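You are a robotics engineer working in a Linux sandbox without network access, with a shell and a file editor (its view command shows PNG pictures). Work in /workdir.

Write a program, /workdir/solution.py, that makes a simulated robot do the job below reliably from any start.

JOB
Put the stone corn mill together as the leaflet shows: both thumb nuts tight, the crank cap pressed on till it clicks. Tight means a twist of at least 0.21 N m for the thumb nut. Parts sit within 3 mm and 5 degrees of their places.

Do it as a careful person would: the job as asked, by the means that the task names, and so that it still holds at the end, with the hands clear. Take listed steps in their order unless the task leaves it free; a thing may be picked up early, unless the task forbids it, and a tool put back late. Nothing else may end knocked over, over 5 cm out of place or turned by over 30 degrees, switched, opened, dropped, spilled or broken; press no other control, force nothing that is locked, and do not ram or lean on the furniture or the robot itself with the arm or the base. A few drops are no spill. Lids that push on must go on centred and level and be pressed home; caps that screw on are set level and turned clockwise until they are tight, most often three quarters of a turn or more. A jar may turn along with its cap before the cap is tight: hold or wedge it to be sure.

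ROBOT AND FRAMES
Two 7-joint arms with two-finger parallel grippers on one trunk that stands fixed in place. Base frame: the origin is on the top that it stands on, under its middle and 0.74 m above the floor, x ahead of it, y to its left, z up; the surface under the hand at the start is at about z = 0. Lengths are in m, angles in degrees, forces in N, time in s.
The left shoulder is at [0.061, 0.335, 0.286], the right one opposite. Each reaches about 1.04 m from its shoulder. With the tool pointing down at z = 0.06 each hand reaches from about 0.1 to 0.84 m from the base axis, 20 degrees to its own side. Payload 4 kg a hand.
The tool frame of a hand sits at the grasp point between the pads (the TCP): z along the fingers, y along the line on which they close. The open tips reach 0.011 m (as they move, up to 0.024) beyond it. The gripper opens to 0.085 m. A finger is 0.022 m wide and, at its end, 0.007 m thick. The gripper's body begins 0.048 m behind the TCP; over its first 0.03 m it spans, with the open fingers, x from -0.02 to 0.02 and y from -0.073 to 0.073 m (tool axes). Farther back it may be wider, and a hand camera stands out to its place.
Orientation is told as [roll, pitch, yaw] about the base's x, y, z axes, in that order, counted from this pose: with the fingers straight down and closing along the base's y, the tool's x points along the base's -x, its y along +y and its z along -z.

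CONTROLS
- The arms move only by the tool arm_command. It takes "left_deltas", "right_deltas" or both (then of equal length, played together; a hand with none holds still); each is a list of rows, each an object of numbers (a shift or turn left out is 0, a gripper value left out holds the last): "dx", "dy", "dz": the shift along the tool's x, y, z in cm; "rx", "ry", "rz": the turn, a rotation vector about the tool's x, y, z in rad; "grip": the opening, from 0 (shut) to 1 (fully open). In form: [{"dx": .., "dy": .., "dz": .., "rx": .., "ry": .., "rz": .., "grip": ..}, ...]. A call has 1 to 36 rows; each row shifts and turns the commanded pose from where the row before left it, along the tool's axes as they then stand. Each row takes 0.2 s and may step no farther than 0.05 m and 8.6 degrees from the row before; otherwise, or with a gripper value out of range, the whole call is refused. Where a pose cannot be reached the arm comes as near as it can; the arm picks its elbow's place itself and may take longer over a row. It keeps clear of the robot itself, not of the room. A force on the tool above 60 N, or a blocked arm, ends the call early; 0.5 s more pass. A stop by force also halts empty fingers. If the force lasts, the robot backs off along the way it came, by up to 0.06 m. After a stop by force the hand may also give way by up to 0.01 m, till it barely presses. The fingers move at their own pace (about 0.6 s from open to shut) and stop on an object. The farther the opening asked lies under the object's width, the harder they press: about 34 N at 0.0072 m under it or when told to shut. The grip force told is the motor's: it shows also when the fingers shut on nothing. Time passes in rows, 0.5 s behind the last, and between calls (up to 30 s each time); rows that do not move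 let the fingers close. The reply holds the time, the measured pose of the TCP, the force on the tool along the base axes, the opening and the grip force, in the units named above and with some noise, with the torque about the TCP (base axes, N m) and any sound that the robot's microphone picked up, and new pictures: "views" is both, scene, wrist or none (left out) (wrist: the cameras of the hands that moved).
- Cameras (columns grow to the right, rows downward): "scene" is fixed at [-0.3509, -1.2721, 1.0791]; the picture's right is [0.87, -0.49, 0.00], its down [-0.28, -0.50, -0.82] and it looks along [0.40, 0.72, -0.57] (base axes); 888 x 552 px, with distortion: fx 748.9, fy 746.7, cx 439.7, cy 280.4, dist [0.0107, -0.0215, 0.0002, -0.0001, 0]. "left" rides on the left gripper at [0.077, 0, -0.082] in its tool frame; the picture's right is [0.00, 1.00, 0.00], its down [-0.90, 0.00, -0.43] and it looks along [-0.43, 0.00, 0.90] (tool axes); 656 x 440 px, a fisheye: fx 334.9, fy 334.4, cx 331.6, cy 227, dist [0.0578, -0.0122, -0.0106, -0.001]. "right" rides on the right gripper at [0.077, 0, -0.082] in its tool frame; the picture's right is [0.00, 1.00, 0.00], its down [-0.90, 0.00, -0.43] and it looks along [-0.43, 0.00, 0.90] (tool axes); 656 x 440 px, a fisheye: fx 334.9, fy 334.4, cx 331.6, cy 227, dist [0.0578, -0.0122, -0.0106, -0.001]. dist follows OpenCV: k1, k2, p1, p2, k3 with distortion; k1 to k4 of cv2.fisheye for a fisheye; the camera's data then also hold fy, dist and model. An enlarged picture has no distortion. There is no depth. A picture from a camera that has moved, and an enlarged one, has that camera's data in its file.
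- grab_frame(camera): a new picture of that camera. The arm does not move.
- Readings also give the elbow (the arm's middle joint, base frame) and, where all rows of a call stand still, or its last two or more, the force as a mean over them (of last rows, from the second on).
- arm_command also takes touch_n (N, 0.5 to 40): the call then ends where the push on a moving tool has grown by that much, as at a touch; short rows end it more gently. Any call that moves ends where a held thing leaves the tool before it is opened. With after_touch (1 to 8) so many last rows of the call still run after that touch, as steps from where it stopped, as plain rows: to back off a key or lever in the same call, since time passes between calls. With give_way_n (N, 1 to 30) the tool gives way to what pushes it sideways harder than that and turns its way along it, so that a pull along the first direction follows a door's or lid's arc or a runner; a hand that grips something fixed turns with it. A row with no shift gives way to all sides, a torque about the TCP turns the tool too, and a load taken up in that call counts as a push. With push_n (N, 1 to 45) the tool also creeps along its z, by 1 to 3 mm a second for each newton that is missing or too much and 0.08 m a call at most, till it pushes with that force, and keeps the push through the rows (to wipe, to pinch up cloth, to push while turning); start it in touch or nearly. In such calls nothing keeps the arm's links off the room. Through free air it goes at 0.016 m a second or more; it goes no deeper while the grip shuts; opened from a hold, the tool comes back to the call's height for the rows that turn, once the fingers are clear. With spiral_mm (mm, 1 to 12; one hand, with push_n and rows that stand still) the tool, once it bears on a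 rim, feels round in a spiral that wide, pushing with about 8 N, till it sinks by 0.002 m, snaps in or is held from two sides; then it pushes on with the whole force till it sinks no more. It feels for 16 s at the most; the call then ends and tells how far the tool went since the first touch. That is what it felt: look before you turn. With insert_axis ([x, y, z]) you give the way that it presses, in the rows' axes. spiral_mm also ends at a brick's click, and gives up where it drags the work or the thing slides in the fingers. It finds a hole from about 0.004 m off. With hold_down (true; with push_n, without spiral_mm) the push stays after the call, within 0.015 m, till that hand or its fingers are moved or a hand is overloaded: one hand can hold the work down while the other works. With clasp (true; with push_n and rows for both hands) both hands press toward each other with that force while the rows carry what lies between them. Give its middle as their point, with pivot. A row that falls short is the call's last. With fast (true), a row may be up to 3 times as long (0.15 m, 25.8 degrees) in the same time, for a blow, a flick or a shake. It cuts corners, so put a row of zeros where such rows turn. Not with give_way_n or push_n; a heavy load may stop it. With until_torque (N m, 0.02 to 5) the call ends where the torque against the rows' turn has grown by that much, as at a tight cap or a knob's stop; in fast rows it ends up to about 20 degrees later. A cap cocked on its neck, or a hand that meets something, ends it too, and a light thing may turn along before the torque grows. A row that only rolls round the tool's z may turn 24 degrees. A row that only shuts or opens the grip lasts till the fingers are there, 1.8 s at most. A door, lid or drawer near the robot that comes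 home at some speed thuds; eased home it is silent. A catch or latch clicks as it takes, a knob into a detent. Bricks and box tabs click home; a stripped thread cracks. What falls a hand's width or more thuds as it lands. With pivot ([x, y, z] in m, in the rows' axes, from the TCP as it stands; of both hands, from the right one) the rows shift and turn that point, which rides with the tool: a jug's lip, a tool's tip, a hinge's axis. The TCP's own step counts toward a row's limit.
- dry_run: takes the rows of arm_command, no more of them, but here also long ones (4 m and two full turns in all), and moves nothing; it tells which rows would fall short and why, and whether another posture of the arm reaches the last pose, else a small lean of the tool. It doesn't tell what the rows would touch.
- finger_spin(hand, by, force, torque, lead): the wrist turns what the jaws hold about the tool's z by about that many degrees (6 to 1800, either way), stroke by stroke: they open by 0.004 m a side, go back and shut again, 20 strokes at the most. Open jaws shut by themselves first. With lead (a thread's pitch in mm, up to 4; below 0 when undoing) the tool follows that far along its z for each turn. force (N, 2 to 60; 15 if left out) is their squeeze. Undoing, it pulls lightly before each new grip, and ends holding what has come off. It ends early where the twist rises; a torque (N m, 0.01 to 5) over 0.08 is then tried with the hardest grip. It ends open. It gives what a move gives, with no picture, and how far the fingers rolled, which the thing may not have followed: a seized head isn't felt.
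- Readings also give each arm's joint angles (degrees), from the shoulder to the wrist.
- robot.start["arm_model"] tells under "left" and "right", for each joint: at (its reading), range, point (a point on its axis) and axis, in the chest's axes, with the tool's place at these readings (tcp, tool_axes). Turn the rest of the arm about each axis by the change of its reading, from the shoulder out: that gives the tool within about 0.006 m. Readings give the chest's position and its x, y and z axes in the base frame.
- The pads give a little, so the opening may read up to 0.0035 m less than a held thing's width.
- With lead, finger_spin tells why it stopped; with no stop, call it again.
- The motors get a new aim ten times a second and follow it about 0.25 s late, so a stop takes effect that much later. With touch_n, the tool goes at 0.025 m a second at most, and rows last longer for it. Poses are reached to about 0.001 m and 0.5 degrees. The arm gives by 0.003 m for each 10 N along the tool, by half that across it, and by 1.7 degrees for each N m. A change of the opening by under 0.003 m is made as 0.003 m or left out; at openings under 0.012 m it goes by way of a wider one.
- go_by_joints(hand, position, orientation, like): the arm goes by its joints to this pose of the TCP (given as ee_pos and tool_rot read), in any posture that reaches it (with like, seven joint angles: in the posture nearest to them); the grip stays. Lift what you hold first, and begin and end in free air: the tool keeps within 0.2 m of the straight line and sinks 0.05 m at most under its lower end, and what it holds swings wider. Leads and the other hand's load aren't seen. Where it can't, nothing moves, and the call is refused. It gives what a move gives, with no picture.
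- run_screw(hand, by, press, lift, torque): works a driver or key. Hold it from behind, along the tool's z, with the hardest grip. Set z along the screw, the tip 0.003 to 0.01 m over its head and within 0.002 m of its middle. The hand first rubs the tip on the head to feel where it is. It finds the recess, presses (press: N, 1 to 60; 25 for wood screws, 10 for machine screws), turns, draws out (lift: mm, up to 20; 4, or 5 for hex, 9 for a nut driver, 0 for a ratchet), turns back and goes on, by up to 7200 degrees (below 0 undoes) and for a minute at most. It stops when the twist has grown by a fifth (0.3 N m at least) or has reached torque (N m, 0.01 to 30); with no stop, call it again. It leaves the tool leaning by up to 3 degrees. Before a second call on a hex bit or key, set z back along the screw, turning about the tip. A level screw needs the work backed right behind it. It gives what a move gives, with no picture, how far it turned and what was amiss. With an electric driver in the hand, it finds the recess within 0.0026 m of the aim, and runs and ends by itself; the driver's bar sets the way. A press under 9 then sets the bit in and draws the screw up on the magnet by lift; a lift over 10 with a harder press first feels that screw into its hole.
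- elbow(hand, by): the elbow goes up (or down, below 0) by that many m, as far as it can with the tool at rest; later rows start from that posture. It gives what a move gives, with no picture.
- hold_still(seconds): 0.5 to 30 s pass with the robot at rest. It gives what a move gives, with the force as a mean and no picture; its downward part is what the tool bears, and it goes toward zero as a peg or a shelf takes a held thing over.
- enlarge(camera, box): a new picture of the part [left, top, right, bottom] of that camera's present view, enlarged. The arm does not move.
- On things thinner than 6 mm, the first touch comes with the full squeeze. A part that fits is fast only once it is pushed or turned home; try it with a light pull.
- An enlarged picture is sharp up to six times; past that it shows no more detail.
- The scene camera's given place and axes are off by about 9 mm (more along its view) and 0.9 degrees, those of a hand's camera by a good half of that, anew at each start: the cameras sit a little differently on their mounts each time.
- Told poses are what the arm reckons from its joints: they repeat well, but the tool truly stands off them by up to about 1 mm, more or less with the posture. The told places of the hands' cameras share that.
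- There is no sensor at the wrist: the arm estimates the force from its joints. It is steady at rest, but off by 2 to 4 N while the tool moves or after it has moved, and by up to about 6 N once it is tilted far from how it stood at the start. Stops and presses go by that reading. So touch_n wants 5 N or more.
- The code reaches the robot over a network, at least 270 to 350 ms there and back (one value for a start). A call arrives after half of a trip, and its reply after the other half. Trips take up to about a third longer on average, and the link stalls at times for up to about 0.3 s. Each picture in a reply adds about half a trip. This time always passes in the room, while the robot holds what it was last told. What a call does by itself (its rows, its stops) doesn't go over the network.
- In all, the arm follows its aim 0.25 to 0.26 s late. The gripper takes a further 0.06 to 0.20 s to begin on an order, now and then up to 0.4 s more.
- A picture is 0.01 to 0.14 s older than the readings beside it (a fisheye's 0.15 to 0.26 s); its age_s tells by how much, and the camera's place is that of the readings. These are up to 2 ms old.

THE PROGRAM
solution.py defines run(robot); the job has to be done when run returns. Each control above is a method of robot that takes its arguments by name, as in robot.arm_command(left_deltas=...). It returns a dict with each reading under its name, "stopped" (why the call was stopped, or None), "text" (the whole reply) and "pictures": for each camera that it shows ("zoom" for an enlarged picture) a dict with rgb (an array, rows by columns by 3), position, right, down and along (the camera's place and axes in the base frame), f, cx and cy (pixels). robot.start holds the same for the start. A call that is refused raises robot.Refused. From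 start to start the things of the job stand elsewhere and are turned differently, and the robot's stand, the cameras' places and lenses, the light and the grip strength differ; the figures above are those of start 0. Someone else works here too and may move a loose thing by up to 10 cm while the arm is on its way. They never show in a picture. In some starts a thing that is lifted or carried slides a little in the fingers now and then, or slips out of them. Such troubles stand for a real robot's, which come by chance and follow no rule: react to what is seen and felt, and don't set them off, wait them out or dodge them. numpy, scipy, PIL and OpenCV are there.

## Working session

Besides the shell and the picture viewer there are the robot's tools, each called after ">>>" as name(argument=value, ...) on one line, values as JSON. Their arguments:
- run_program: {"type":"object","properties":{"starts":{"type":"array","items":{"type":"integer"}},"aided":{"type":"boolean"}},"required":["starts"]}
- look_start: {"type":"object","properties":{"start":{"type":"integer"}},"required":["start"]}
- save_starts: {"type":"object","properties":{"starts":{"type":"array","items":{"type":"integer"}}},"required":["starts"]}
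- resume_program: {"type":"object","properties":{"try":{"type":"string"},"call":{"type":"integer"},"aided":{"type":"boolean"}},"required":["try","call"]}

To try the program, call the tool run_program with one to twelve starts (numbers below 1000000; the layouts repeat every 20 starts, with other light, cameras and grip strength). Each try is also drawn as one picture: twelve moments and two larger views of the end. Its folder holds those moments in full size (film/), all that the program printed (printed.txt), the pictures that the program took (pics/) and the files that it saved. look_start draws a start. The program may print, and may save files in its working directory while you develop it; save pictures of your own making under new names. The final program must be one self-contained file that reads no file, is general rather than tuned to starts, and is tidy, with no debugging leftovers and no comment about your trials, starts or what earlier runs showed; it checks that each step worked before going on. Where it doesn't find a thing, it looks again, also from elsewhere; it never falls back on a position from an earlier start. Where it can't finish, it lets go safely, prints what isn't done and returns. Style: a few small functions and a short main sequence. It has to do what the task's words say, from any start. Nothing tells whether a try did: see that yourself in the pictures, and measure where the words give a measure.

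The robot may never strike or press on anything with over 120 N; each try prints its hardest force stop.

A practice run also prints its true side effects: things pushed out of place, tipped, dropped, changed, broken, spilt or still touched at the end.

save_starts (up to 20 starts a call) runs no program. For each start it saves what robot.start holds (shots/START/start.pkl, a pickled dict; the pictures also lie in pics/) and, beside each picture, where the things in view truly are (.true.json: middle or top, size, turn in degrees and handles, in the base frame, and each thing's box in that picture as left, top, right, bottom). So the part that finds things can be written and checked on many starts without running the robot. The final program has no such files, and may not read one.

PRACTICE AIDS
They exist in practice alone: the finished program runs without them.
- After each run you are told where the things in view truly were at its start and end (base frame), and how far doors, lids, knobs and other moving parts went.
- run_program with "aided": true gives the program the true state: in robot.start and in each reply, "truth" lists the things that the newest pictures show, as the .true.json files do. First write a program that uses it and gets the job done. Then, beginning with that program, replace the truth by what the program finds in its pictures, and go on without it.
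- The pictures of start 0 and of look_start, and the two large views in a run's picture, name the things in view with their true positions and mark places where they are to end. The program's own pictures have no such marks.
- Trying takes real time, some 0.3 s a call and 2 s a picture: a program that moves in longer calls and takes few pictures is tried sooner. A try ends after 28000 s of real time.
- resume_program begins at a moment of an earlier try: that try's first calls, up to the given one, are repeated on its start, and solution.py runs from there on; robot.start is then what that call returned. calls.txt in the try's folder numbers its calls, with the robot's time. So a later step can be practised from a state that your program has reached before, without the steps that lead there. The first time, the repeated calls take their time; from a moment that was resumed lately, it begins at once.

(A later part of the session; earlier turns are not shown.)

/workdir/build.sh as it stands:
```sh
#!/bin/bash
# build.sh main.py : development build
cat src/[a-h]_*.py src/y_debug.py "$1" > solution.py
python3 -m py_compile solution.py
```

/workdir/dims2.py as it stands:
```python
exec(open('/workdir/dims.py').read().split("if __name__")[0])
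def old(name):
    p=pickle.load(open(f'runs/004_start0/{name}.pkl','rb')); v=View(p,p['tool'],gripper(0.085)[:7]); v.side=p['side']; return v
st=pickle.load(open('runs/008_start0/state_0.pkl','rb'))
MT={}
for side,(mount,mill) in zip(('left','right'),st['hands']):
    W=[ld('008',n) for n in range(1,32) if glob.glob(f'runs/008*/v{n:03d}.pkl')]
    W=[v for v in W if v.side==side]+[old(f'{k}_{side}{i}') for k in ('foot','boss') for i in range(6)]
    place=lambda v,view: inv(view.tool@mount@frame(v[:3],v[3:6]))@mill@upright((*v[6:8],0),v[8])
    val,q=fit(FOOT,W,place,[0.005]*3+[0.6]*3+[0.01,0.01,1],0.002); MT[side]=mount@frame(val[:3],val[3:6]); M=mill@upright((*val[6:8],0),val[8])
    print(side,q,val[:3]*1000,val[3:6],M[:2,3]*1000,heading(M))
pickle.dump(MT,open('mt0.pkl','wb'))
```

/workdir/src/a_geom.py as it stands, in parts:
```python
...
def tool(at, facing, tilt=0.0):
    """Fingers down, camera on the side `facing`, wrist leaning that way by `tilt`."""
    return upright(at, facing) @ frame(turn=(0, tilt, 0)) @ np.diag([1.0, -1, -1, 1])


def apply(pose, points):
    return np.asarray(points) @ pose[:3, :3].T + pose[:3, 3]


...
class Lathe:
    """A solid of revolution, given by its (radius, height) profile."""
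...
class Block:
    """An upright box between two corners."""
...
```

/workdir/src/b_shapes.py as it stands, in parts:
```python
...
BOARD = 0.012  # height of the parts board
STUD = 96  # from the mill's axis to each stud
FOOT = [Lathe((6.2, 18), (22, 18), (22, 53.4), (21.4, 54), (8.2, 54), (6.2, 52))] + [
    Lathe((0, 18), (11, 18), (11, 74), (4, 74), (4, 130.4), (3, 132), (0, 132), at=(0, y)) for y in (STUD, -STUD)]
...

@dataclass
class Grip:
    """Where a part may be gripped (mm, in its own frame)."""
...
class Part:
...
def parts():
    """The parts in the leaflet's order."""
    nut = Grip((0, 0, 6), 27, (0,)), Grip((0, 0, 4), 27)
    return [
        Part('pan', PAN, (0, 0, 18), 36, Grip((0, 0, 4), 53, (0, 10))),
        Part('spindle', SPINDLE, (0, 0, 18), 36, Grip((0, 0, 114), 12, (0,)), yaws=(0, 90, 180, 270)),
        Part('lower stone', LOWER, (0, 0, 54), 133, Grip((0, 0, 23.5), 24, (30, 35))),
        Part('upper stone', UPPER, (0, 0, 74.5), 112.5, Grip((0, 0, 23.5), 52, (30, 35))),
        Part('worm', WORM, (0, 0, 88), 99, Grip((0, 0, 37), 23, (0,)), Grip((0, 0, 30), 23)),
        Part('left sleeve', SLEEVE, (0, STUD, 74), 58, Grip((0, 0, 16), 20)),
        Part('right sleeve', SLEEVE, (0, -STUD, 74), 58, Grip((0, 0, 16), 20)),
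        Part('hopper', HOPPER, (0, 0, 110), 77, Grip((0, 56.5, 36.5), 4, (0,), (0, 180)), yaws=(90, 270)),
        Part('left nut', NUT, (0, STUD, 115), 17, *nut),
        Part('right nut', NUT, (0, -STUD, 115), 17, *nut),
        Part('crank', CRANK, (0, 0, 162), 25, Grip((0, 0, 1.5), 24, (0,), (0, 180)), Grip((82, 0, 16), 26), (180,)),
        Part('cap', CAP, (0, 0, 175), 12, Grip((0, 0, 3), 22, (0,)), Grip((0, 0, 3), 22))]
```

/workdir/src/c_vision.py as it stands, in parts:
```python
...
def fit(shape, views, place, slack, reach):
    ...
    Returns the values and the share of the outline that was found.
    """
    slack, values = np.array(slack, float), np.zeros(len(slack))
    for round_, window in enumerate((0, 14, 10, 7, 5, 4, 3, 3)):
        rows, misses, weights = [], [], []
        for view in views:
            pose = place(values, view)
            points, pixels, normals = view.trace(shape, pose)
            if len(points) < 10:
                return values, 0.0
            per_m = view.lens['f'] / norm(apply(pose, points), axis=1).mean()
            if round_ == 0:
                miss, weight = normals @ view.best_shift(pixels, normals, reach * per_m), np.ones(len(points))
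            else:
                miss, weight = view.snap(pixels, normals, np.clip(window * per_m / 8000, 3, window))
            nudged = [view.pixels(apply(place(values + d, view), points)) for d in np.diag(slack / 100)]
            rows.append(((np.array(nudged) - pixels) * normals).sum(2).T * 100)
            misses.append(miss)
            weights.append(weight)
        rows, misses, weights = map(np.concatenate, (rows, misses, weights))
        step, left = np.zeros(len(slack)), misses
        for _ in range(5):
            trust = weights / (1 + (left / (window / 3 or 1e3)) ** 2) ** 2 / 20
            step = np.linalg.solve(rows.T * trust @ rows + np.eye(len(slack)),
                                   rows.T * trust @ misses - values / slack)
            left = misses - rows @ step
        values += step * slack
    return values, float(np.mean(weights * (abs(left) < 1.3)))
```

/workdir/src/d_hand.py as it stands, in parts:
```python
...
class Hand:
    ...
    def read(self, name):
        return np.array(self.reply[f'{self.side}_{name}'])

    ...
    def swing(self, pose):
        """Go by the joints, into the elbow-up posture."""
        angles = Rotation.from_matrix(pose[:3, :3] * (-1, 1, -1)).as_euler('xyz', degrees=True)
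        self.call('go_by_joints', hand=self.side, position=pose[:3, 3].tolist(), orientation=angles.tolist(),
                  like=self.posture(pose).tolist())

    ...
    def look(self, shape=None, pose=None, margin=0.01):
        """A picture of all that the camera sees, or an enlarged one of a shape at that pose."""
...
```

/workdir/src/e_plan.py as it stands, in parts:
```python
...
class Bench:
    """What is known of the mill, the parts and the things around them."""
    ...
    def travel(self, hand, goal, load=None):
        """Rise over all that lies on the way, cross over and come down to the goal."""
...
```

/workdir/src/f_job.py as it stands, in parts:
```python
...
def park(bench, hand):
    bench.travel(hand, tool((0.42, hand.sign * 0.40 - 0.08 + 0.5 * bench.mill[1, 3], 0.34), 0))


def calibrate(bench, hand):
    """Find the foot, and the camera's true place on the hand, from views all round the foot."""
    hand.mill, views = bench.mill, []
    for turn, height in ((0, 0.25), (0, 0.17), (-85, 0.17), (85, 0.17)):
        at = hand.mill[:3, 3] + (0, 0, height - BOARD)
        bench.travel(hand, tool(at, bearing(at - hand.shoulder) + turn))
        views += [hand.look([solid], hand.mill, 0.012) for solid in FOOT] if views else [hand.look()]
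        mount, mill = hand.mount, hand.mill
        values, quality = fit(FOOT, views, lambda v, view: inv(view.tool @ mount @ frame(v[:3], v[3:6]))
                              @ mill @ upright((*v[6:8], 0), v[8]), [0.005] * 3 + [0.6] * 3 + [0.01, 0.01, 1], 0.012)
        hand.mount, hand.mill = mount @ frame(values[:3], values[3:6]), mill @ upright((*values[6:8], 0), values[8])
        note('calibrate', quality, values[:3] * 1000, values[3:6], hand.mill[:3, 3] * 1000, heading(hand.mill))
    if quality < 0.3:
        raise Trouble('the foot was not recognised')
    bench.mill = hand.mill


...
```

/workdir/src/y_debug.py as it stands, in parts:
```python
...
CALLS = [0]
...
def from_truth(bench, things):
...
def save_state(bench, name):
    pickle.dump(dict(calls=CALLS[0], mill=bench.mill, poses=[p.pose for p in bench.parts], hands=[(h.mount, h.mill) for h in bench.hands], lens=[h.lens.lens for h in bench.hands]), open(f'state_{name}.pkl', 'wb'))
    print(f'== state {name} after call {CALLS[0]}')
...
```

```bash
cd /workdir && python3 - <<'E'
import re
s=open('src/b_shapes.py').read()
a=s.index('PAN = ['); b=s.index('@dataclass\nclass Grip')
s=s[:a]+'''PAN = [Lathe((23.5, 0), (73, 0), (76, 29.5), (74.5, 29.5), (71.5, 2), (25.5, 2), (25.5, 13.5), (23.5, 13.5))]
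SPINDLE = [Lathe((0, 0), (6, 0), (6, 144), (0, 144)), Block((-4, -4, 144), (4, 4, 159)),
           Lathe((0, 159), (3, 159), (3, 167.8), (1.8, 169), (0, 169))]
HEAD = [Lathe((0, 132), (6, 132), (6, 144), (0, 144))] + SPINDLE[1:]
LOWER = [Lathe((6.5, 0), (50, 0), (50, 19.4), (12.8, 20), (12.6, 34), (7.5, 34), (6.5, 33))]
UPPER = [Lathe((14.5, 0), (50, 0), (50, 20.3), (26, 21.2), (26, 34.4), (25.4, 35), (15.5, 35), (14.5, 34))]
WORM = [Lathe((6.55, 0), (9.4, 0), (9, 58), (7.55, 58), (6.55, 57))]
SLEEVE = [Lathe((4.5, 0), (10, 0), (10, 35.8), (5.5, 36), (4.5, 35))]
HOPPER = [Lathe((13, 0), (16, 0), (16, 7), (58, 33.7), (58, 46), (55, 46), (55, 35), (13, 8))] + [
    solid for s in (1, -1) for solid in (
        Lathe((4.8, 0), (13.7, 0), (13.7, 5.5), (5.6, 5.5), (4.8, 4.7), at=(s * STUD, 0)),
        Block((min(s * 16, s * 86), -11, 0), (max(s * 16, s * 86), 11, 4)))]
NUT = [Lathe((4.35, 0), (9.5, 0), (9.5, 4), (13.5, 5), (13.5, 16), (13, 17), (4.35, 17))]
CRANK = [Lathe((0, 0), (12, 0), (12, 11.3), (11.3, 12), (0, 12)), Block((-4.3, -4.3, 11), (4.3, 4.3, 12)),
         Block((9, -8, 0), (90, 8, 8)), Lathe((0, 8), (13, 12), (13, 38), (0, 44), at=(81, 0))]
CAP = [Lathe((0, 0), (11, 0), (11, 14.2), (0, 16))]


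'''+s[b:]
s=s.replace("Part('cap', CAP, (0, 0, 175), 12","Part('cap', CAP, (0, 0, 177), 10").replace("STUD, 115), 17","STUD, 115.5), 16.5").replace("Grip((0, 0, 23.5), 24, (30, 35))","Grip((0, 0, 23.5), 25.5, (30, 35))")
open('src/b_shapes.py','w').write(s)
E
python3 dims3.py 2>&1 | tail -120
```

```text
PAN 0.67 [0.33  0.149] -0.011237436910391625 [ 0.128 -0.05   0.079 -0.159 -0.145  0.127 -0.058  0.083]
  pose step [-0.083  0.089 -0.001  0.064 -0.123  0.106  0.003 -0.078 -0.07  -0.092  0.191]
  (23.5, 0.0): r 23.55±0.06 z 1.13±0.17 n121 good 0.66
  (23.5, 13.5): r 23.48±0.02 z 13.30±0.10 n220 good 0.69
  (25.5, -1): r 25.50±0.05 z -1.00±1.00 n64 good 0.40
  (25.5, 2.0): r 26.25±0.16 z 2.51±0.43 n92 good 0.29
  (25.5, 13.5): r 25.59±0.03 z 13.33±0.11 n232 good 0.47
  (71.5, 2.0): r 71.50±0.06 z 2.22±0.18 n449 good 0.10
  (73.0, 0.0): r 73.69±0.19 z 1.86±0.60 n36 good 0.52
  (74.5, 29.5): r 74.59±0.04 z 29.36±0.09 n465 good 0.74
  (76.0, 29.5): r 76.16±0.04 z 29.35±0.09 n478 good 0.57
LOWER 0.87 [0.403 0.147] 0.0018741606148855547 [-0.048 -0.095  0.043  0.04   0.009  0.056]
  pose step [-0.118  0.011 -0.    -0.029  0.065  0.112  0.041 -0.085 -0.106]
  (6.5, 33.0): r 6.50±0.05 z 32.76±0.08 n63 good 0.87
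  (7.5, 34.0): r 7.54±0.04 z 33.82±0.07 n93 good 0.91
  (12.6, 34.0): r 12.39±0.03 z 33.77±0.07 n114 good 0.82
  (12.8, 20.0): r 12.84±0.09 z 20.09±0.13 n55 good 0.81
  (50.0, -1): r 50.07±0.05 z -1.00±1.00 n66 good 0.83
  (50.0, 0.0): r 49.99±0.07 z 0.22±0.15 n108 good 0.67
  (50.0, 19.4): r 50.07±0.04 z 19.20±0.08 n268 good 0.71
UPPER 0.9 [ 0.246 -0.173] -0.003170792193746907 [ 0.062 -0.15  -0.173 -0.096  0.072  0.169  0.041  0.076]
  pose step [ 0.027  0.028 -0.    -0.011 -0.068 -0.105 -0.061  0.038  0.071  0.079  0.059]
  (14.5, 0.0): r 14.80±0.21 z 0.34±0.84 n21 good 0.46
  (14.5, 34.0): r 14.46±0.03 z 33.98±0.06 n132 good 0.84
  (15.5, 35.0): r 15.46±0.02 z 35.04±0.05 n172 good 0.89
  (25.4, 35.0): r 25.40±0.02 z 35.02±0.05 n232 good 0.84
  (26.0, -1): r 25.99±0.04 z -1.00±1.00 n72 good 0.68
  (26.0, 21.2): r 25.92±0.06 z 21.23±0.10 n96 good 0.71
  (26.0, 34.4): r 25.99±0.03 z 34.37±0.06 n172 good 0.65
  (50.0, -1): r 50.02±0.04 z -1.00±1.00 n72 good 1.00
  (50.0, 0.0): r 49.99±0.06 z 0.24±0.12 n107 good 0.86
  (50.0, 20.3): r 50.08±0.03 z 20.21±0.07 n344 good 0.74
WORM 0.88 [ 0.02  -0.077] 0.0010133415358923364 [-0.122  0.104  0.122 -0.104]
  pose step [-0.062 -0.054 -0.    -0.007  0.038  0.006 -0.038]
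  (6.55, 57.0): r 6.60±0.05 z 56.78±0.34 n58 good 0.71
  (7.55, 58.0): r 7.56±0.04 z 57.90±0.33 n62 good 0.99
  (9.0, 58.0): r 8.95±0.04 z 57.90±0.34 n66 good 0.90
  (9.4, 0.0): r 9.57±0.17 z 0.39±0.66 n32 good 0.57
SLEEVE 0.6 [ 0.071 -0.02 ] 0.001607267072656289 [-0.036 -0.051  0.129  0.027 -0.092  0.024]
  pose step [-0.068  0.011  0.    -0.021 -0.039  0.085  0.039 -0.065  0.   ]
  (4.5, 35.0): r 4.53±0.03 z 34.93±0.12 n68 good 0.79
  (5.5, 36.0): r 5.56±0.03 z 35.97±0.12 n84 good 0.71
  (10.0, -1): r 9.95±0.03 z -1.00±1.00 n108 good 0.73
  (10.0, 0.0): r 9.89±0.09 z 0.32±0.39 n49 good 0.56
  (10.0, 35.8): r 9.98±0.03 z 35.33±0.12 n105 good 0.76
HOPPER 0.77 [ 0.322 -0.183] 0.05821461394438851 [ 0.104  0.017  0.048  0.063 -0.09   0.062 -0.059 -0.144]
  pose step [ 0.032 -0.003  0.     0.116 -0.013  0.084  0.104 -0.081  0.088 -0.12  -0.18 ]
  (4.8, 0.0): r 4.99±0.07 z 0.11±0.15 n63 good 0.54
  (4.8, 4.7): r 5.05±0.03 z 4.24±0.08 n164 good 0.23
  (5.6, 5.5): r 5.61±0.02 z 5.79±0.07 n186 good 0.44
  (13.0, 0.0): r 12.81±0.17 z 0.76±0.55 n74 good 0.08
  (13.0, 8.0): r 13.00±0.05 z 8.08±0.09 n149 good 0.17
  (13.7, -1): r 13.54±0.06 z -1.00±1.00 n68 good 0.15
  (13.7, 0.0): r 13.77±0.09 z 0.05±0.17 n67 good 0.31
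  (13.7, 5.5): r 13.46±0.02 z 5.69±0.06 n279 good 0.35
  (55.0, 35.0): r 54.91±0.04 z 34.99±0.06 n242 good 0.62
  (55.0, 46.0): r 54.82±0.02 z 45.80±0.04 n352 good 0.65
  (58.0, -1): r 57.96±0.03 z -1.00±1.00 n64 good 0.53
  (58.0, 33.7): r 57.95±0.04 z 33.67±0.09 n119 good 0.52
  (58.0, 46.0): r 58.02±0.02 z 45.84±0.04 n379 good 0.52
NUT 0.7 [0.265 0.093] 0.00014866810339586437 [ 0.084  0.011 -0.082 -0.01 ]
  pose step [-0.106 -0.052  0.     0.023  0.015 -0.024 -0.015]
  (4.35, 17.0): r 4.36±0.03 z 16.83±0.40 n52 good 0.98
  (13.0, 17.0): r 13.02±0.06 z 16.83±0.40 n72 good 0.87
  (13.5, -1): r 13.50±0.09 z -1.00±1.00 n24 good 0.43
  (13.5, 5.0): r 13.45±0.16 z 4.92±0.55 n34 good 0.50
  (13.5, 16.0): r 13.01±0.07 z 16.79±0.43 n50 good 0.55
CAP 0.43 [0.335 0.173] 0.00024381158836101022 [-0.024 -0.039  0.009  0.059  0.006 -0.011  0.013 -0.007]
  pose step [ 0.079 -0.221  0.    -0.17   0.1    0.101  0.073 -0.228 -0.329  0.298  0.154]
  (11.0, -1): r 10.94±0.04 z -1.00±1.00 n66 good 0.63
  (11.0, 0.0): r 10.98±0.08 z -0.32±0.22 n67 good 0.59
  (11.0, 14.2): r 10.92±0.04 z 14.09±0.17 n139 good 0.36
SPINDLE 0.68 [0.262 0.006] -0.6067934970858774 [-0.035 -0.046 -0.082 -0.031  0.016 -0.011  0.104  0.088]
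  pose step [-0.068  0.062 -0.405 -0.002  0.028  0.078 -0.157 -0.021  0.035 -0.056  0.094]
  (1.8, 169.0): r 1.80±0.03 z 168.81±0.07 n88 good 0.72
  (3.0, -1): r 3.00±0.03 z -1.00±1.00 n56 good 0.64
  (3.0, 159.0): r 3.03±0.06 z 158.78±0.11 n50 good 0.62
  (3.0, 167.8): r 3.02±0.03 z 167.59±0.08 n82 good 0.85
  (6.0, -1): r 5.97±0.04 z -1.00±1.00 n163 good 0.46
  (6.0, 0.0): r 5.88±0.24 z 0.05±0.93 n28 good 0.17
  (6.0, 144.0): r 5.90±0.06 z 143.90±0.13 n74 good 0.33
CRANK 0.46 [-0.842  0.105] 0.22466374041225498 [-0.011  0.042  0.037 -0.017 -0.036 -0.011  0.002 -0.013]
  pose step [ 0.042 -0.099  0.025 -0.117  0.142 -0.008 -0.26  -0.005  0.076  0.13   0.041]
  (11.3, 12.0): r 11.52±0.05 z 12.43±0.14 n137 good 0.23
  (12.0, -1): r 11.74±0.06 z -1.00±1.00 n45 good 0.32
  (12.0, 0.0): r 12.07±0.10 z -0.88±0.30 n51 good 0.51
  (12.0, 11.3): r 12.04±0.03 z 11.06±0.12 n133 good 0.39
  (13.0, -1): r 12.54±0.06 z -1.00±1.00 n88 good 0.19
  (13.0, 12.0): r 12.41±0.12 z 11.55±0.24 n74 good 0.12
  (13.0, 38.0): r 13.01±0.07 z 37.96±0.16 n117 good 0.09
```

View /workdir/v/a.png

```text
read_image /workdir/v/a.png failed: ret.returncode=1, ret.stderr=b'convert: the picture is 1968x4592 pixels; each side may be at most 4096\n'
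```

```bash
cd /workdir && python3 dims3.py CRANK HOPPER CAP | grep -v '^  ' && python3 -c "
from PIL import Image; print(Image.open('v/a.png').size)"
```

```text
CRANK 0.46 [-0.842  0.105] 0.22466374041225498 [-0.011  0.042  0.037 -0.017 -0.036 -0.011  0.002 -0.013]
HOPPER 0.77 [ 0.322 -0.183] 0.05821461394438851 [ 0.104  0.017  0.048  0.063 -0.09   0.062 -0.059 -0.144]
CAP 0.43 [0.335 0.173] 0.00024381158836101022 [-0.024 -0.039  0.009  0.059  0.006 -0.011  0.013 -0.007]
(1968, 1312)
```

View /workdir/v/a.png

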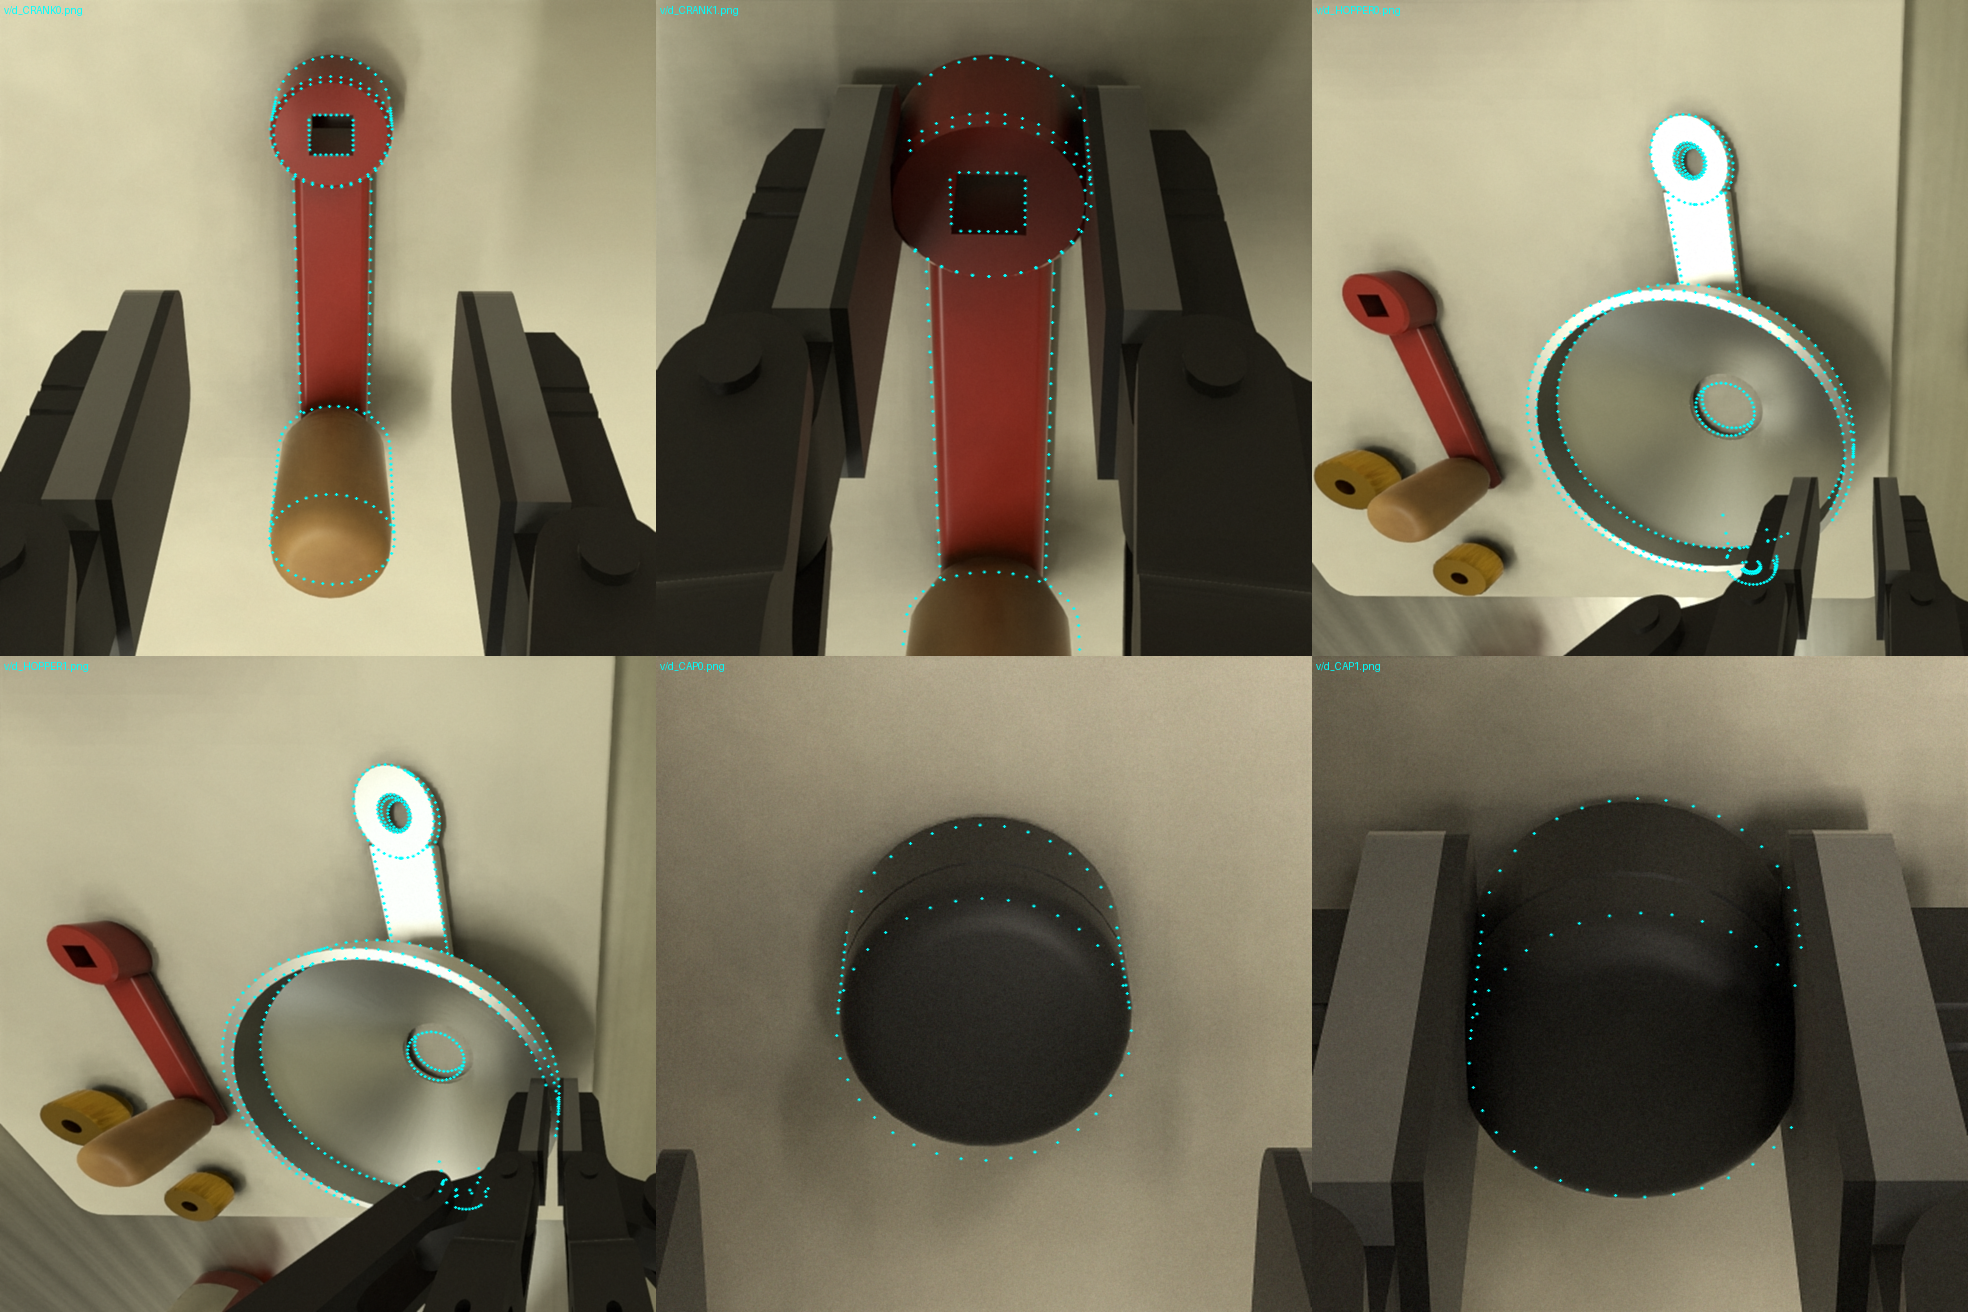

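```bash
cd /workdir && python3 - <<'E'
s=open('src/c_vision.py').read()
s=s.replace("""            if len(points) < 10:
                return values, 0.0
""","""            if len(points) < 10:
                continue
""").replace("""        rows, misses, weights = map(np.concatenate""","""        if not rows:
            return values, 0.0
        rows, misses, weights = map(np.concatenate""")
open('src/c_vision.py','w').write(s)
s=open('src/f_job.py').read()
s=s.replace("""    for turn, height in ((0, 0.25), (0, 0.17), (-85, 0.17), (85, 0.17)):
        at = hand.mill[:3, 3] + (0, 0, height - BOARD)
""","""    for y, height, turn in ((0, 240, 0), (-STUD, 165, 0), (0, 160, -80), (STUD, 165, 0), (0, 160, 80)):
        at = apply(hand.mill, np.array((0, y * hand.sign, height)) / 1000)
""").replace("views += [hand.look([solid], hand.mill, 0.012) for solid in FOOT] if views else [hand.look()]",
"""views += [hand.look([solid], hand.mill, 0.012) for solid in FOOT if abs(solid.at[1] * 1000 - y * hand.sign) < 100
                  ] if views else [hand.look()]""")
open('src/f_job.py','w').write(s)
s=open('src/b_shapes.py').read()
s=s.replace("Lathe((0, 8), (13, 12), (13, 38), (0, 44), at=(81, 0))","Lathe((0, 8), (12.6, 12), (12.6, 41), (0, 44), at=(81, 0))").replace("(12, 11.3), (11.3, 12), (0, 12)), Block((-4.3, -4.3, 11), (4.3, 4.3, 12))","(12, 11.6), (0, 12)), Block((-4.3, -4.3, 11), (4.3, 4.3, 12))")
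s=s.replace("Lathe((4.8, 0), (13.7, 0), (13.7, 5.5), (5.6, 5.5), (4.8, 4.7)","Lathe((5, 0), (13.6, 0), (13.6, 5.6), (5.6, 5.6), (5, 4.4)")
open('src/b_shapes.py','w').write(s)
E
cat > m4.py <<'E'
def run(robot):
    bench = Bench(robot)
    truth = {id(t): t for t in robot.start['truth']}
    from_truth(bench, robot.start['truth'])
    for hand in bench.hands[::-1]:
        hand.swing(tool((0.42, 0.35 * hand.sign - 0.03, 0.33), 0))
    for hand in bench.hands[::-1]:
        hand.look(); print('survey', CALLS[0], [t['name'] for t in hand.reply.get('truth', [])])
    for hand in bench.hands[::-1]:
        calibrate(bench, hand)
        bench.travel(hand, tool((0.36, bench.mill[1, 3] + 0.2 * hand.sign, 0.25), 0))
        hand.look(); print('survey', CALLS[0])
        park(bench, hand)
        hand.look(); print('survey', CALLS[0])
    save_state(bench, 0)
E
./build.sh m4.py
```

```text
(no output)
```

>>> run_program(starts=[21,22,23,24,25,26,27,28,29,30,31,33], aided=true)

```text
start 21: the program ran to its end; ended at 101 s after 44 calls; force stops 0; side effects: none; picture: runs/013_start21/film.png
truly, at the start (base frame, m): masa pan middle [0.42, 0.276, 0.027], turned -126.0 degrees; mill spindle middle [0.432, 0.075, 0.097], turned -90.0 degrees; lower millstone middle [0.227, 0.225, 0.029], turned -90.0 degrees; upper millstone middle [0.227, 0.09, 0.03], turned -90.0 degrees; feed worm middle [0.475, -0.173, 0.041], turned 57.0 degrees; spacer sleeve middle [0.323, -0.343, 0.03], turned -155.0 degrees; spacer sleeve middle [0.173, -0.242, 0.03], turned -36.0 degrees; mill hopper middle [0.412, -0.352, 0.035], turned -90.0 degrees; mill crank middle [0.282, -0.347, 0.034], turned -90.0 degrees; thumb nut middle [0.214, -0.254, 0.021], turned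 -92.0 degrees; thumb nut middle [0.324, -0.409, 0.021], turned -74.0 degrees; crank cap middle [0.208, 0.007, 0.02], turned -153.0 degrees; mill leaflet middle [0.613, -0.081, 0.133], turned -90.0 degrees; mill foot middle [0.322, -0.09, 0.078], turned -90.0 degrees; white parts board middle [0.322, -0.09, 0.024], turned -90.0 degrees
truly, at the end (base frame, m): masa pan middle [0.42, 0.276, 0.027], turned -126.0 degrees; mill spindle middle [0.432, 0.075, 0.097], turned -90.0 degrees; lower millstone middle [0.227, 0.225, 0.029], turned -90.0 degrees; upper millstone middle [0.227, 0.09, 0.03], turned -90.0 degrees; feed worm middle [0.475, -0.173, 0.041], turned 57.0 degrees; spacer sleeve middle [0.323, -0.343, 0.03], turned -155.0 degrees; spacer sleeve middle [0.173, -0.242, 0.03], turned -36.0 degrees; mill hopper middle [0.412, -0.352, 0.035], turned -90.0 degrees; mill crank middle [0.282, -0.347, 0.034], turned -90.0 degrees; thumb nut middle [0.214, -0.254, 0.021], turned -92.0 degrees; thumb nut middle [0.324, -0.409, 0.021], turned -74.0 degrees; crank cap middle [0.208, 0.007, 0.02], turned -153.0 degrees; red salsa jar middle [0.202, -0.585, 0.036], turned -100.0 degrees; green salsa jar middle [0.222, -0.675, 0.036], turned -98.0 degrees; masa flour box middle [0.242, -0.78, 0.038], turned -7.0 degrees
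]
#5 t21 r  p[321.6, -89.8, 252.2] d[-0.4, 0.2, 0.2] F[0, 0, -1] w85.3 q[21, 12, -25, 106, 5, 64, -6]  
    (o006)    calibrate 0.89 [-0.68, 1.77, -1.41] [0.22, -0.04, -0.05] [326.77, -89.31, 12.0] -0.11
#7 t25 r  p[326.8, 6.6, 176.9] d[-0.1, -0.1, -0.1] F[-1, 0, -2] w85.3 q[33, 27, -26, 100, 14, 56, -13]  
    (o009)    calibrate 0.91 [1.64, -0.05, -0.95] [0.34, -0.24, -0.18] [328.38, -88.31, 12.0] 0.0
#10 t31 r  p[328.8, -88.2, 171.8] d[0.4, 0.1, -0.2] F[-1, 0, -2] w85.3 q[38, 17, -4, 114, 1, 49, -81]  
    (o013)    calibrate 0.86 [-3.37, 4.75, 2.47] [-0.08, -0.1, 0.12] [321.74, -90.33, 12.0] -0.21
#14 t38 r  p[321.6, -185.7, 177.0] d[0.2, 0.6, -0.0] F[-1, 1, -1] w85.3 q[17, 10, -13, 123, 3, 47, -4]  
    (o016)    calibrate 0.84 [-0.66, -0.03, 0.35] [0.0, 0.13, -0.09] [321.83, -90.1, 12.0] -0.06
#17 t45 r  p[322.0, -89.7, 171.8] d[0.2, 0.4, -0.2] F[-1, 0, -2] w85.3 q[16, 20, -33, 114, 14, 50, 65]  
    (o020)    calibrate 0.82 [0.06, -0.13, -0.12] [-0.03, -0.01, 0.01] [321.88, -90.13, 12.0] -0.04
#21 t55 r  p[359.6, -289.8, 249.7] d[-0.4, 0.3, -0.3] F[-1, 1, -3] w85.3 q[-2, 4, -10, 114, 1, 62, -8]  
survey 22
#23 t60 r  p[420.8, -524.8, 340.2] d[0.8, 0.3, 0.2] F[0, 1, -2] w85.3 q[-23, 14, 7, 85, -2, 82, 30]  
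survey 24
#25 t65 l  p[323.5, -90.3, 252.0] d[1.6, -0.2, 0.0] F[0, -1, 2] w85.3 q[43, 30, -24, 79, 12, 73, -10]  
    (o026)    calibrate 0.88 [0.71, 2.06, -5.44] [-0.11, 0.11, 0.16] [323.36, -87.01, 12.0] 0.27
#27 t69 l  p[322.9, -183.0, 176.8] d[-0.9, 0.0, -0.2] F[1, -1, 1] w85.3 q[52, 44, -22, 68, 16, 71, -11]  
    (o029)    calibrate 0.83 [-1.48, 1.03, -0.15] [0.04, 0.16, 0.56] [323.16, -86.13, 12.0] 0.02
#30 t75 l  p[323.3, -86.1, 172.0] d[0.1, 0.0, -0.0] F[2, -2, -1] w85.3 q[32, 39, -44, 88, 29, 64, 56]  
    (o033)    calibrate 0.82 [2.69, -2.47, -1.29] [0.04, -0.13, 0.22] [322.89, -89.76, 12.0] -0.27
#34 t82 l  p[323.6, 6.3, 177.3] d[0.3, 0.1, 0.3] F[0, -1, 0] w85.3 q[34, 25, -23, 103, 12, 55, -10]  
    (o036)    calibrate 0.79 [-0.4, -0.56, 0.08] [-0.04, 0.08, -0.29] [322.73, -90.11, 12.0] 0.01
#37 t89 l  p[322.8, -90.4, 172.5] d[0.1, -0.3, 0.5] F[1, 0, 1] w85.3 q[56, 33, -4, 88, 2, 60, -82]  
    (o040)    calibrate 0.72 [-0.06, 0.11, 0.05] [0.05, -0.02, -0.03] [322.89, -90.19, 12.0] -0.0
#41 t96 l  p[359.9, 109.7, 250.4] d[-0.1, -0.1, 0.4] F[0, 0, -1] w85.3 q[33, 12, -4, 103, 1, 64, -37]  
survey 42
#43 t100 l  p[419.8, 275.0, 340.3] d[-0.2, 0.1, 0.3] F[-1, -1, 0] w85.3 q[14, 7, 6, 92, -1, 80, -8]  
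survey 44
== state 0 after call 44

start 22: the program ran to its end; ended at 102 s after 44 calls; force stops 0; side effects: none; picture: runs/013_start22/film.png
truly, at the start (base frame, m): masa pan middle [0.469, 0.311, 0.027], turned -137.0 degrees; mill spindle middle [0.482, 0.125, 0.097], turned -90.0 degrees; lower millstone middle [0.278, 0.312, 0.029], turned -173.0 degrees; upper millstone middle [0.277, 0.14, 0.03], turned -90.0 degrees; feed worm middle [0.372, -0.199, 0.041], turned -10.0 degrees; spacer sleeve middle [0.291, -0.309, 0.03], turned 37.0 degrees; spacer sleeve middle [0.453, -0.262, 0.03], turned -4.0 degrees; mill hopper middle [0.493, -0.357, 0.035], turned 0.0 degrees; mill crank middle [0.262, -0.382, 0.034], turned -149.0 degrees; thumb nut middle [0.254, -0.05, 0.021], turned -77.0 degrees; thumb nut middle [0.267, -0.161, 0.021], turned 177.0 degrees; crank cap middle [0.223, -0.138, 0.02], turned 92.0 degrees; mill foot middle [0.372, -0.04, 0.078], turned -90.0 degrees; white parts board middle [0.372, -0.04, 0.024], turned -90.0 degrees; mill leaflet middle [0.676, -0.061, 0.133], turned -89.0 degrees
truly, at the end (base frame, m): masa pan middle [0.469, 0.311, 0.027], turned -137.0 degrees; mill spindle middle [0.482, 0.125, 0.097], turned -90.0 degrees; lower millstone middle [0.278, 0.312, 0.029], turned -173.0 degrees; upper millstone middle [0.277, 0.14, 0.03], turned -90.0 degrees; feed worm middle [0.372, -0.199, 0.041], turned -10.0 degrees; spacer sleeve middle [0.291, -0.309, 0.03], turned 37.0 degrees; spacer sleeve middle [0.453, -0.262, 0.03], turned -4.0 degrees; mill hopper middle [0.493, -0.357, 0.035], turned 0.0 degrees; mill crank middle [0.262, -0.382, 0.034], turned -149.0 degrees; thumb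 nut middle [0.254, -0.05, 0.021], turned -77.0 degrees; thumb nut middle [0.267, -0.161, 0.021], turned 177.0 degrees; crank cap middle [0.223, -0.138, 0.02], turned 92.0 degrees; red salsa jar middle [0.252, -0.535, 0.036], turned -100.0 degrees; green salsa jar middle [0.272, -0.625, 0.036], turned -98.0 degrees; masa flour box middle [0.292, -0.73, 0.038], turned -7.0 degrees
jar', 'green salsa jar']
#5 t22 r  p[372.6, -39.7, 252.2] d[0.6, 0.3, 0.2] F[0, -1, 0] w85.3 q[26, 21, -23, 93, 9, 68, -8]  
    (o006)    calibrate 0.88 [0.97, -0.6, 0.1] [-0.02, 0.33, 0.12] [367.89, -38.51, 12.0] -0.04
#7 t26 r  p[368.3, 57.2, 176.8] d[0.3, -0.3, -0.2] F[1, 0, 2] w85.3 q[37, 34, -23, 87, 15, 62, -12]  
    (o009)    calibrate 0.88 [4.34, -3.82, -1.58] [0.0, 0.19, -0.05] [374.43, -39.8, 12.0] 0.08
#10 t32 r  p[374.3, -39.6, 172.3] d[-0.1, 0.2, 0.3] F[0, 0, 2] w85.3 q[42, 25, -1, 102, 0, 54, -80]  
    (o013)    calibrate 0.87 [-1.86, 1.79, 1.16] [-0.05, -0.02, 0.02] [371.48, -40.24, 12.0] -0.0
#14 t39 r  p[371.2, -136.4, 176.7] d[-0.3, -0.2, -0.3] F[1, 1, 1] w85.3 q[20, 18, -16, 112, 6, 50, -6]  
    (o016)    calibrate 0.84 [0.25, -0.32, -0.28] [-0.06, -0.02, 0.13] [371.47, -40.52, 12.0] -0.05
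#17 t46 r  p[372.1, -40.5, 171.6] d[0.6, 0.0, -0.4] F[0, -1, 0] w85.3 q[17, 30, -37, 101, 21, 56, 60]  
    (o020)    calibrate 0.8 [0.02, 0.28, -0.11] [0.09, -0.01, 0.01] [371.52, -40.47, 12.0] -0.04
#21 t56 r  p[359.9, -240.0, 249.8] d[-0.1, 0.5, -0.2] F[0, -1, 1] w85.3 q[4, 5, -14, 113, 1, 62, -18]  
survey 22
#23 t61 r  p[419.5, -499.8, 340.0] d[-0.5, 0.4, 0.0] F[1, -1, 0] w85.3 q[-20, 12, 7, 87, -1, 81, 27]  
survey 24
#25 t66 l  p[371.9, -41.2, 253.3] d[0.4, -0.7, 1.3] F[1, 1, 0] w85.3 q[37, 28, -21, 82, 10, 72, -8]  
    (o026)    calibrate 0.87 [0.04, -2.48, 6.09] [0.24, 0.01, -0.01] [372.73, -41.54, 12.0] -0.06
#27 t70 l  p[373.2, -137.6, 177.1] d[0.6, -0.1, 0.1] F[1, 0, 0] w85.3 q[46, 42, -20, 72, 14, 68, -10]  
    (o029)    calibrate 0.87 [-2.62, -0.77, 0.58] [0.05, -0.23, 0.24] [375.81, -39.66, 12.0] -0.3
#30 t76 l  p[375.6, -38.8, 172.4] d[-0.2, 0.9, 0.4] F[2, 1, 2] w85.3 q[25, 37, -39, 90, 26, 62, 58]  
    (o033)    calibrate 0.87 [2.8, 1.9, 1.06] [-0.02, -0.03, 0.04] [372.42, -39.36, 12.0] -0.35
#34 t83 l  p[373.5, 56.4, 177.4] d[0.5, -0.2, 0.4] F[0, 0, 1] w85.3 q[27, 24, -19, 103, 10, 54, -9]  
    (o036)    calibrate 0.86 [-0.62, -0.54, -0.07] [-0.02, 0.16, -0.32] [372.2, -39.81, 12.0] 0.01
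#37 t89 l  p[372.0, -39.6, 172.2] d[-0.2, 0.2, 0.2] F[1, 0, 1] w85.3 q[49, 31, -1, 91, 1, 58, -80]  
    (o040)    calibrate 0.78 [0.13, -0.25, -0.16] [-0.05, 0.02, -0.03] [371.93, -39.81, 12.0] 0.05
#41 t97 l  p[360.1, 159.7, 249.8] d[0.1, -0.5, -0.2] F[1, 0, 0] w85.3 q[27, 9, -2, 108, 1, 63, -30]  
survey 42
#43 t102 l  p[419.9, 300.6, 340.2] d[-0.1, 0.5, 0.2] F[0, 0, 1] w85.3 q[12, 7, 8, 93, -1, 80, -4]  
survey 44
== state 0 after call 44

start 23: the program ran to its end; ended at 102 s after 45 calls; force stops 0; side effects: none; picture: runs/013_start23/film.png
truly, at the start (base frame, m): masa pan middle [0.389, 0.376, 0.027], turned -82.0 degrees; mill spindle middle [0.432, 0.175, 0.097], turned -90.0 degrees; lower millstone middle [0.196, 0.322, 0.029], turned -62.0 degrees; upper millstone middle [0.227, 0.19, 0.03], turned -90.0 degrees; feed worm middle [0.324, 0.187, 0.041], turned 70.0 degrees; spacer sleeve middle [0.182, 0.049, 0.03], turned -7.0 degrees; spacer sleeve middle [0.191, -0.102, 0.03], turned 103.0 degrees; mill hopper middle [0.412, -0.252, 0.035], turned -90.0 degrees; mill crank middle [0.238, -0.259, 0.034], turned -170.0 degrees; thumb nut middle [0.292, -0.355, 0.021], turned -92.0 degrees; thumb nut middle [0.215, -0.357, 0.021], turned 82.0 degrees; crank cap middle [0.207, -0.002, 0.02], turned -109.0 degrees; mill leaflet middle [0.612, -0.078, 0.133], turned -87.0 degrees; mill foot middle [0.322, 0.01, 0.078], turned -90.0 degrees; white parts board middle [0.322, 0.01, 0.024], turned -90.0 degrees
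truly, at the end (base frame, m): masa pan middle [0.389, 0.376, 0.027], turned -82.0 degrees; mill spindle middle [0.432, 0.175, 0.097], turned -90.0 degrees; lower millstone middle [0.196, 0.322, 0.029], turned -62.0 degrees; upper millstone middle [0.227, 0.19, 0.03], turned -90.0 degrees; feed worm middle [0.324, 0.187, 0.041], turned 70.0 degrees; spacer sleeve middle [0.182, 0.049, 0.03], turned -7.0 degrees; spacer sleeve middle [0.191, -0.102, 0.03], turned 103.0 degrees; mill hopper middle [0.412, -0.252, 0.035], turned -90.0 degrees; mill crank middle [0.238, -0.259, 0.034], turned -170.0 degrees; thumb nut middle [0.292, -0.355, 0.021], turned -92.0 degrees; thumb nut middle [0.215, -0.357, 0.021], turned 82.0 degrees; crank cap middle [0.207, -0.002, 0.02], turned -109.0 degrees; red salsa jar middle [0.202, -0.485, 0.036], turned -100.0 degrees; green salsa jar middle [0.222, -0.575, 0.036], turned -98.0 degrees; masa flour box middle [0.242, -0.68, 0.038], turned -7.0 degrees
 w85.3 q[34, 22, -25, 93, 10, 68, -10]  
#6 t24 r  p[322.5, 10.4, 252.3] d[0.5, 0.4, 0.3] F[0, 2, 0] w85.3 q[34, 22, -26, 92, 10, 68, -9]  
    (o007)    calibrate 0.75 [0.28, 0.33, 2.85] [-0.0, 0.1, -0.05] [324.91, 15.49, 12.0] -0.24
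#8 t27 r  p[324.7, 111.2, 176.8] d[-0.6, -0.3, -0.2] F[0, 1, 1] w85.3 q[44, 37, -26, 83, 17, 64, -14]  
    (o010)    calibrate 0.84 [3.3, -2.83, 3.67] [-0.03, 0.11, -0.27] [328.3, 13.55, 12.0] -0.06
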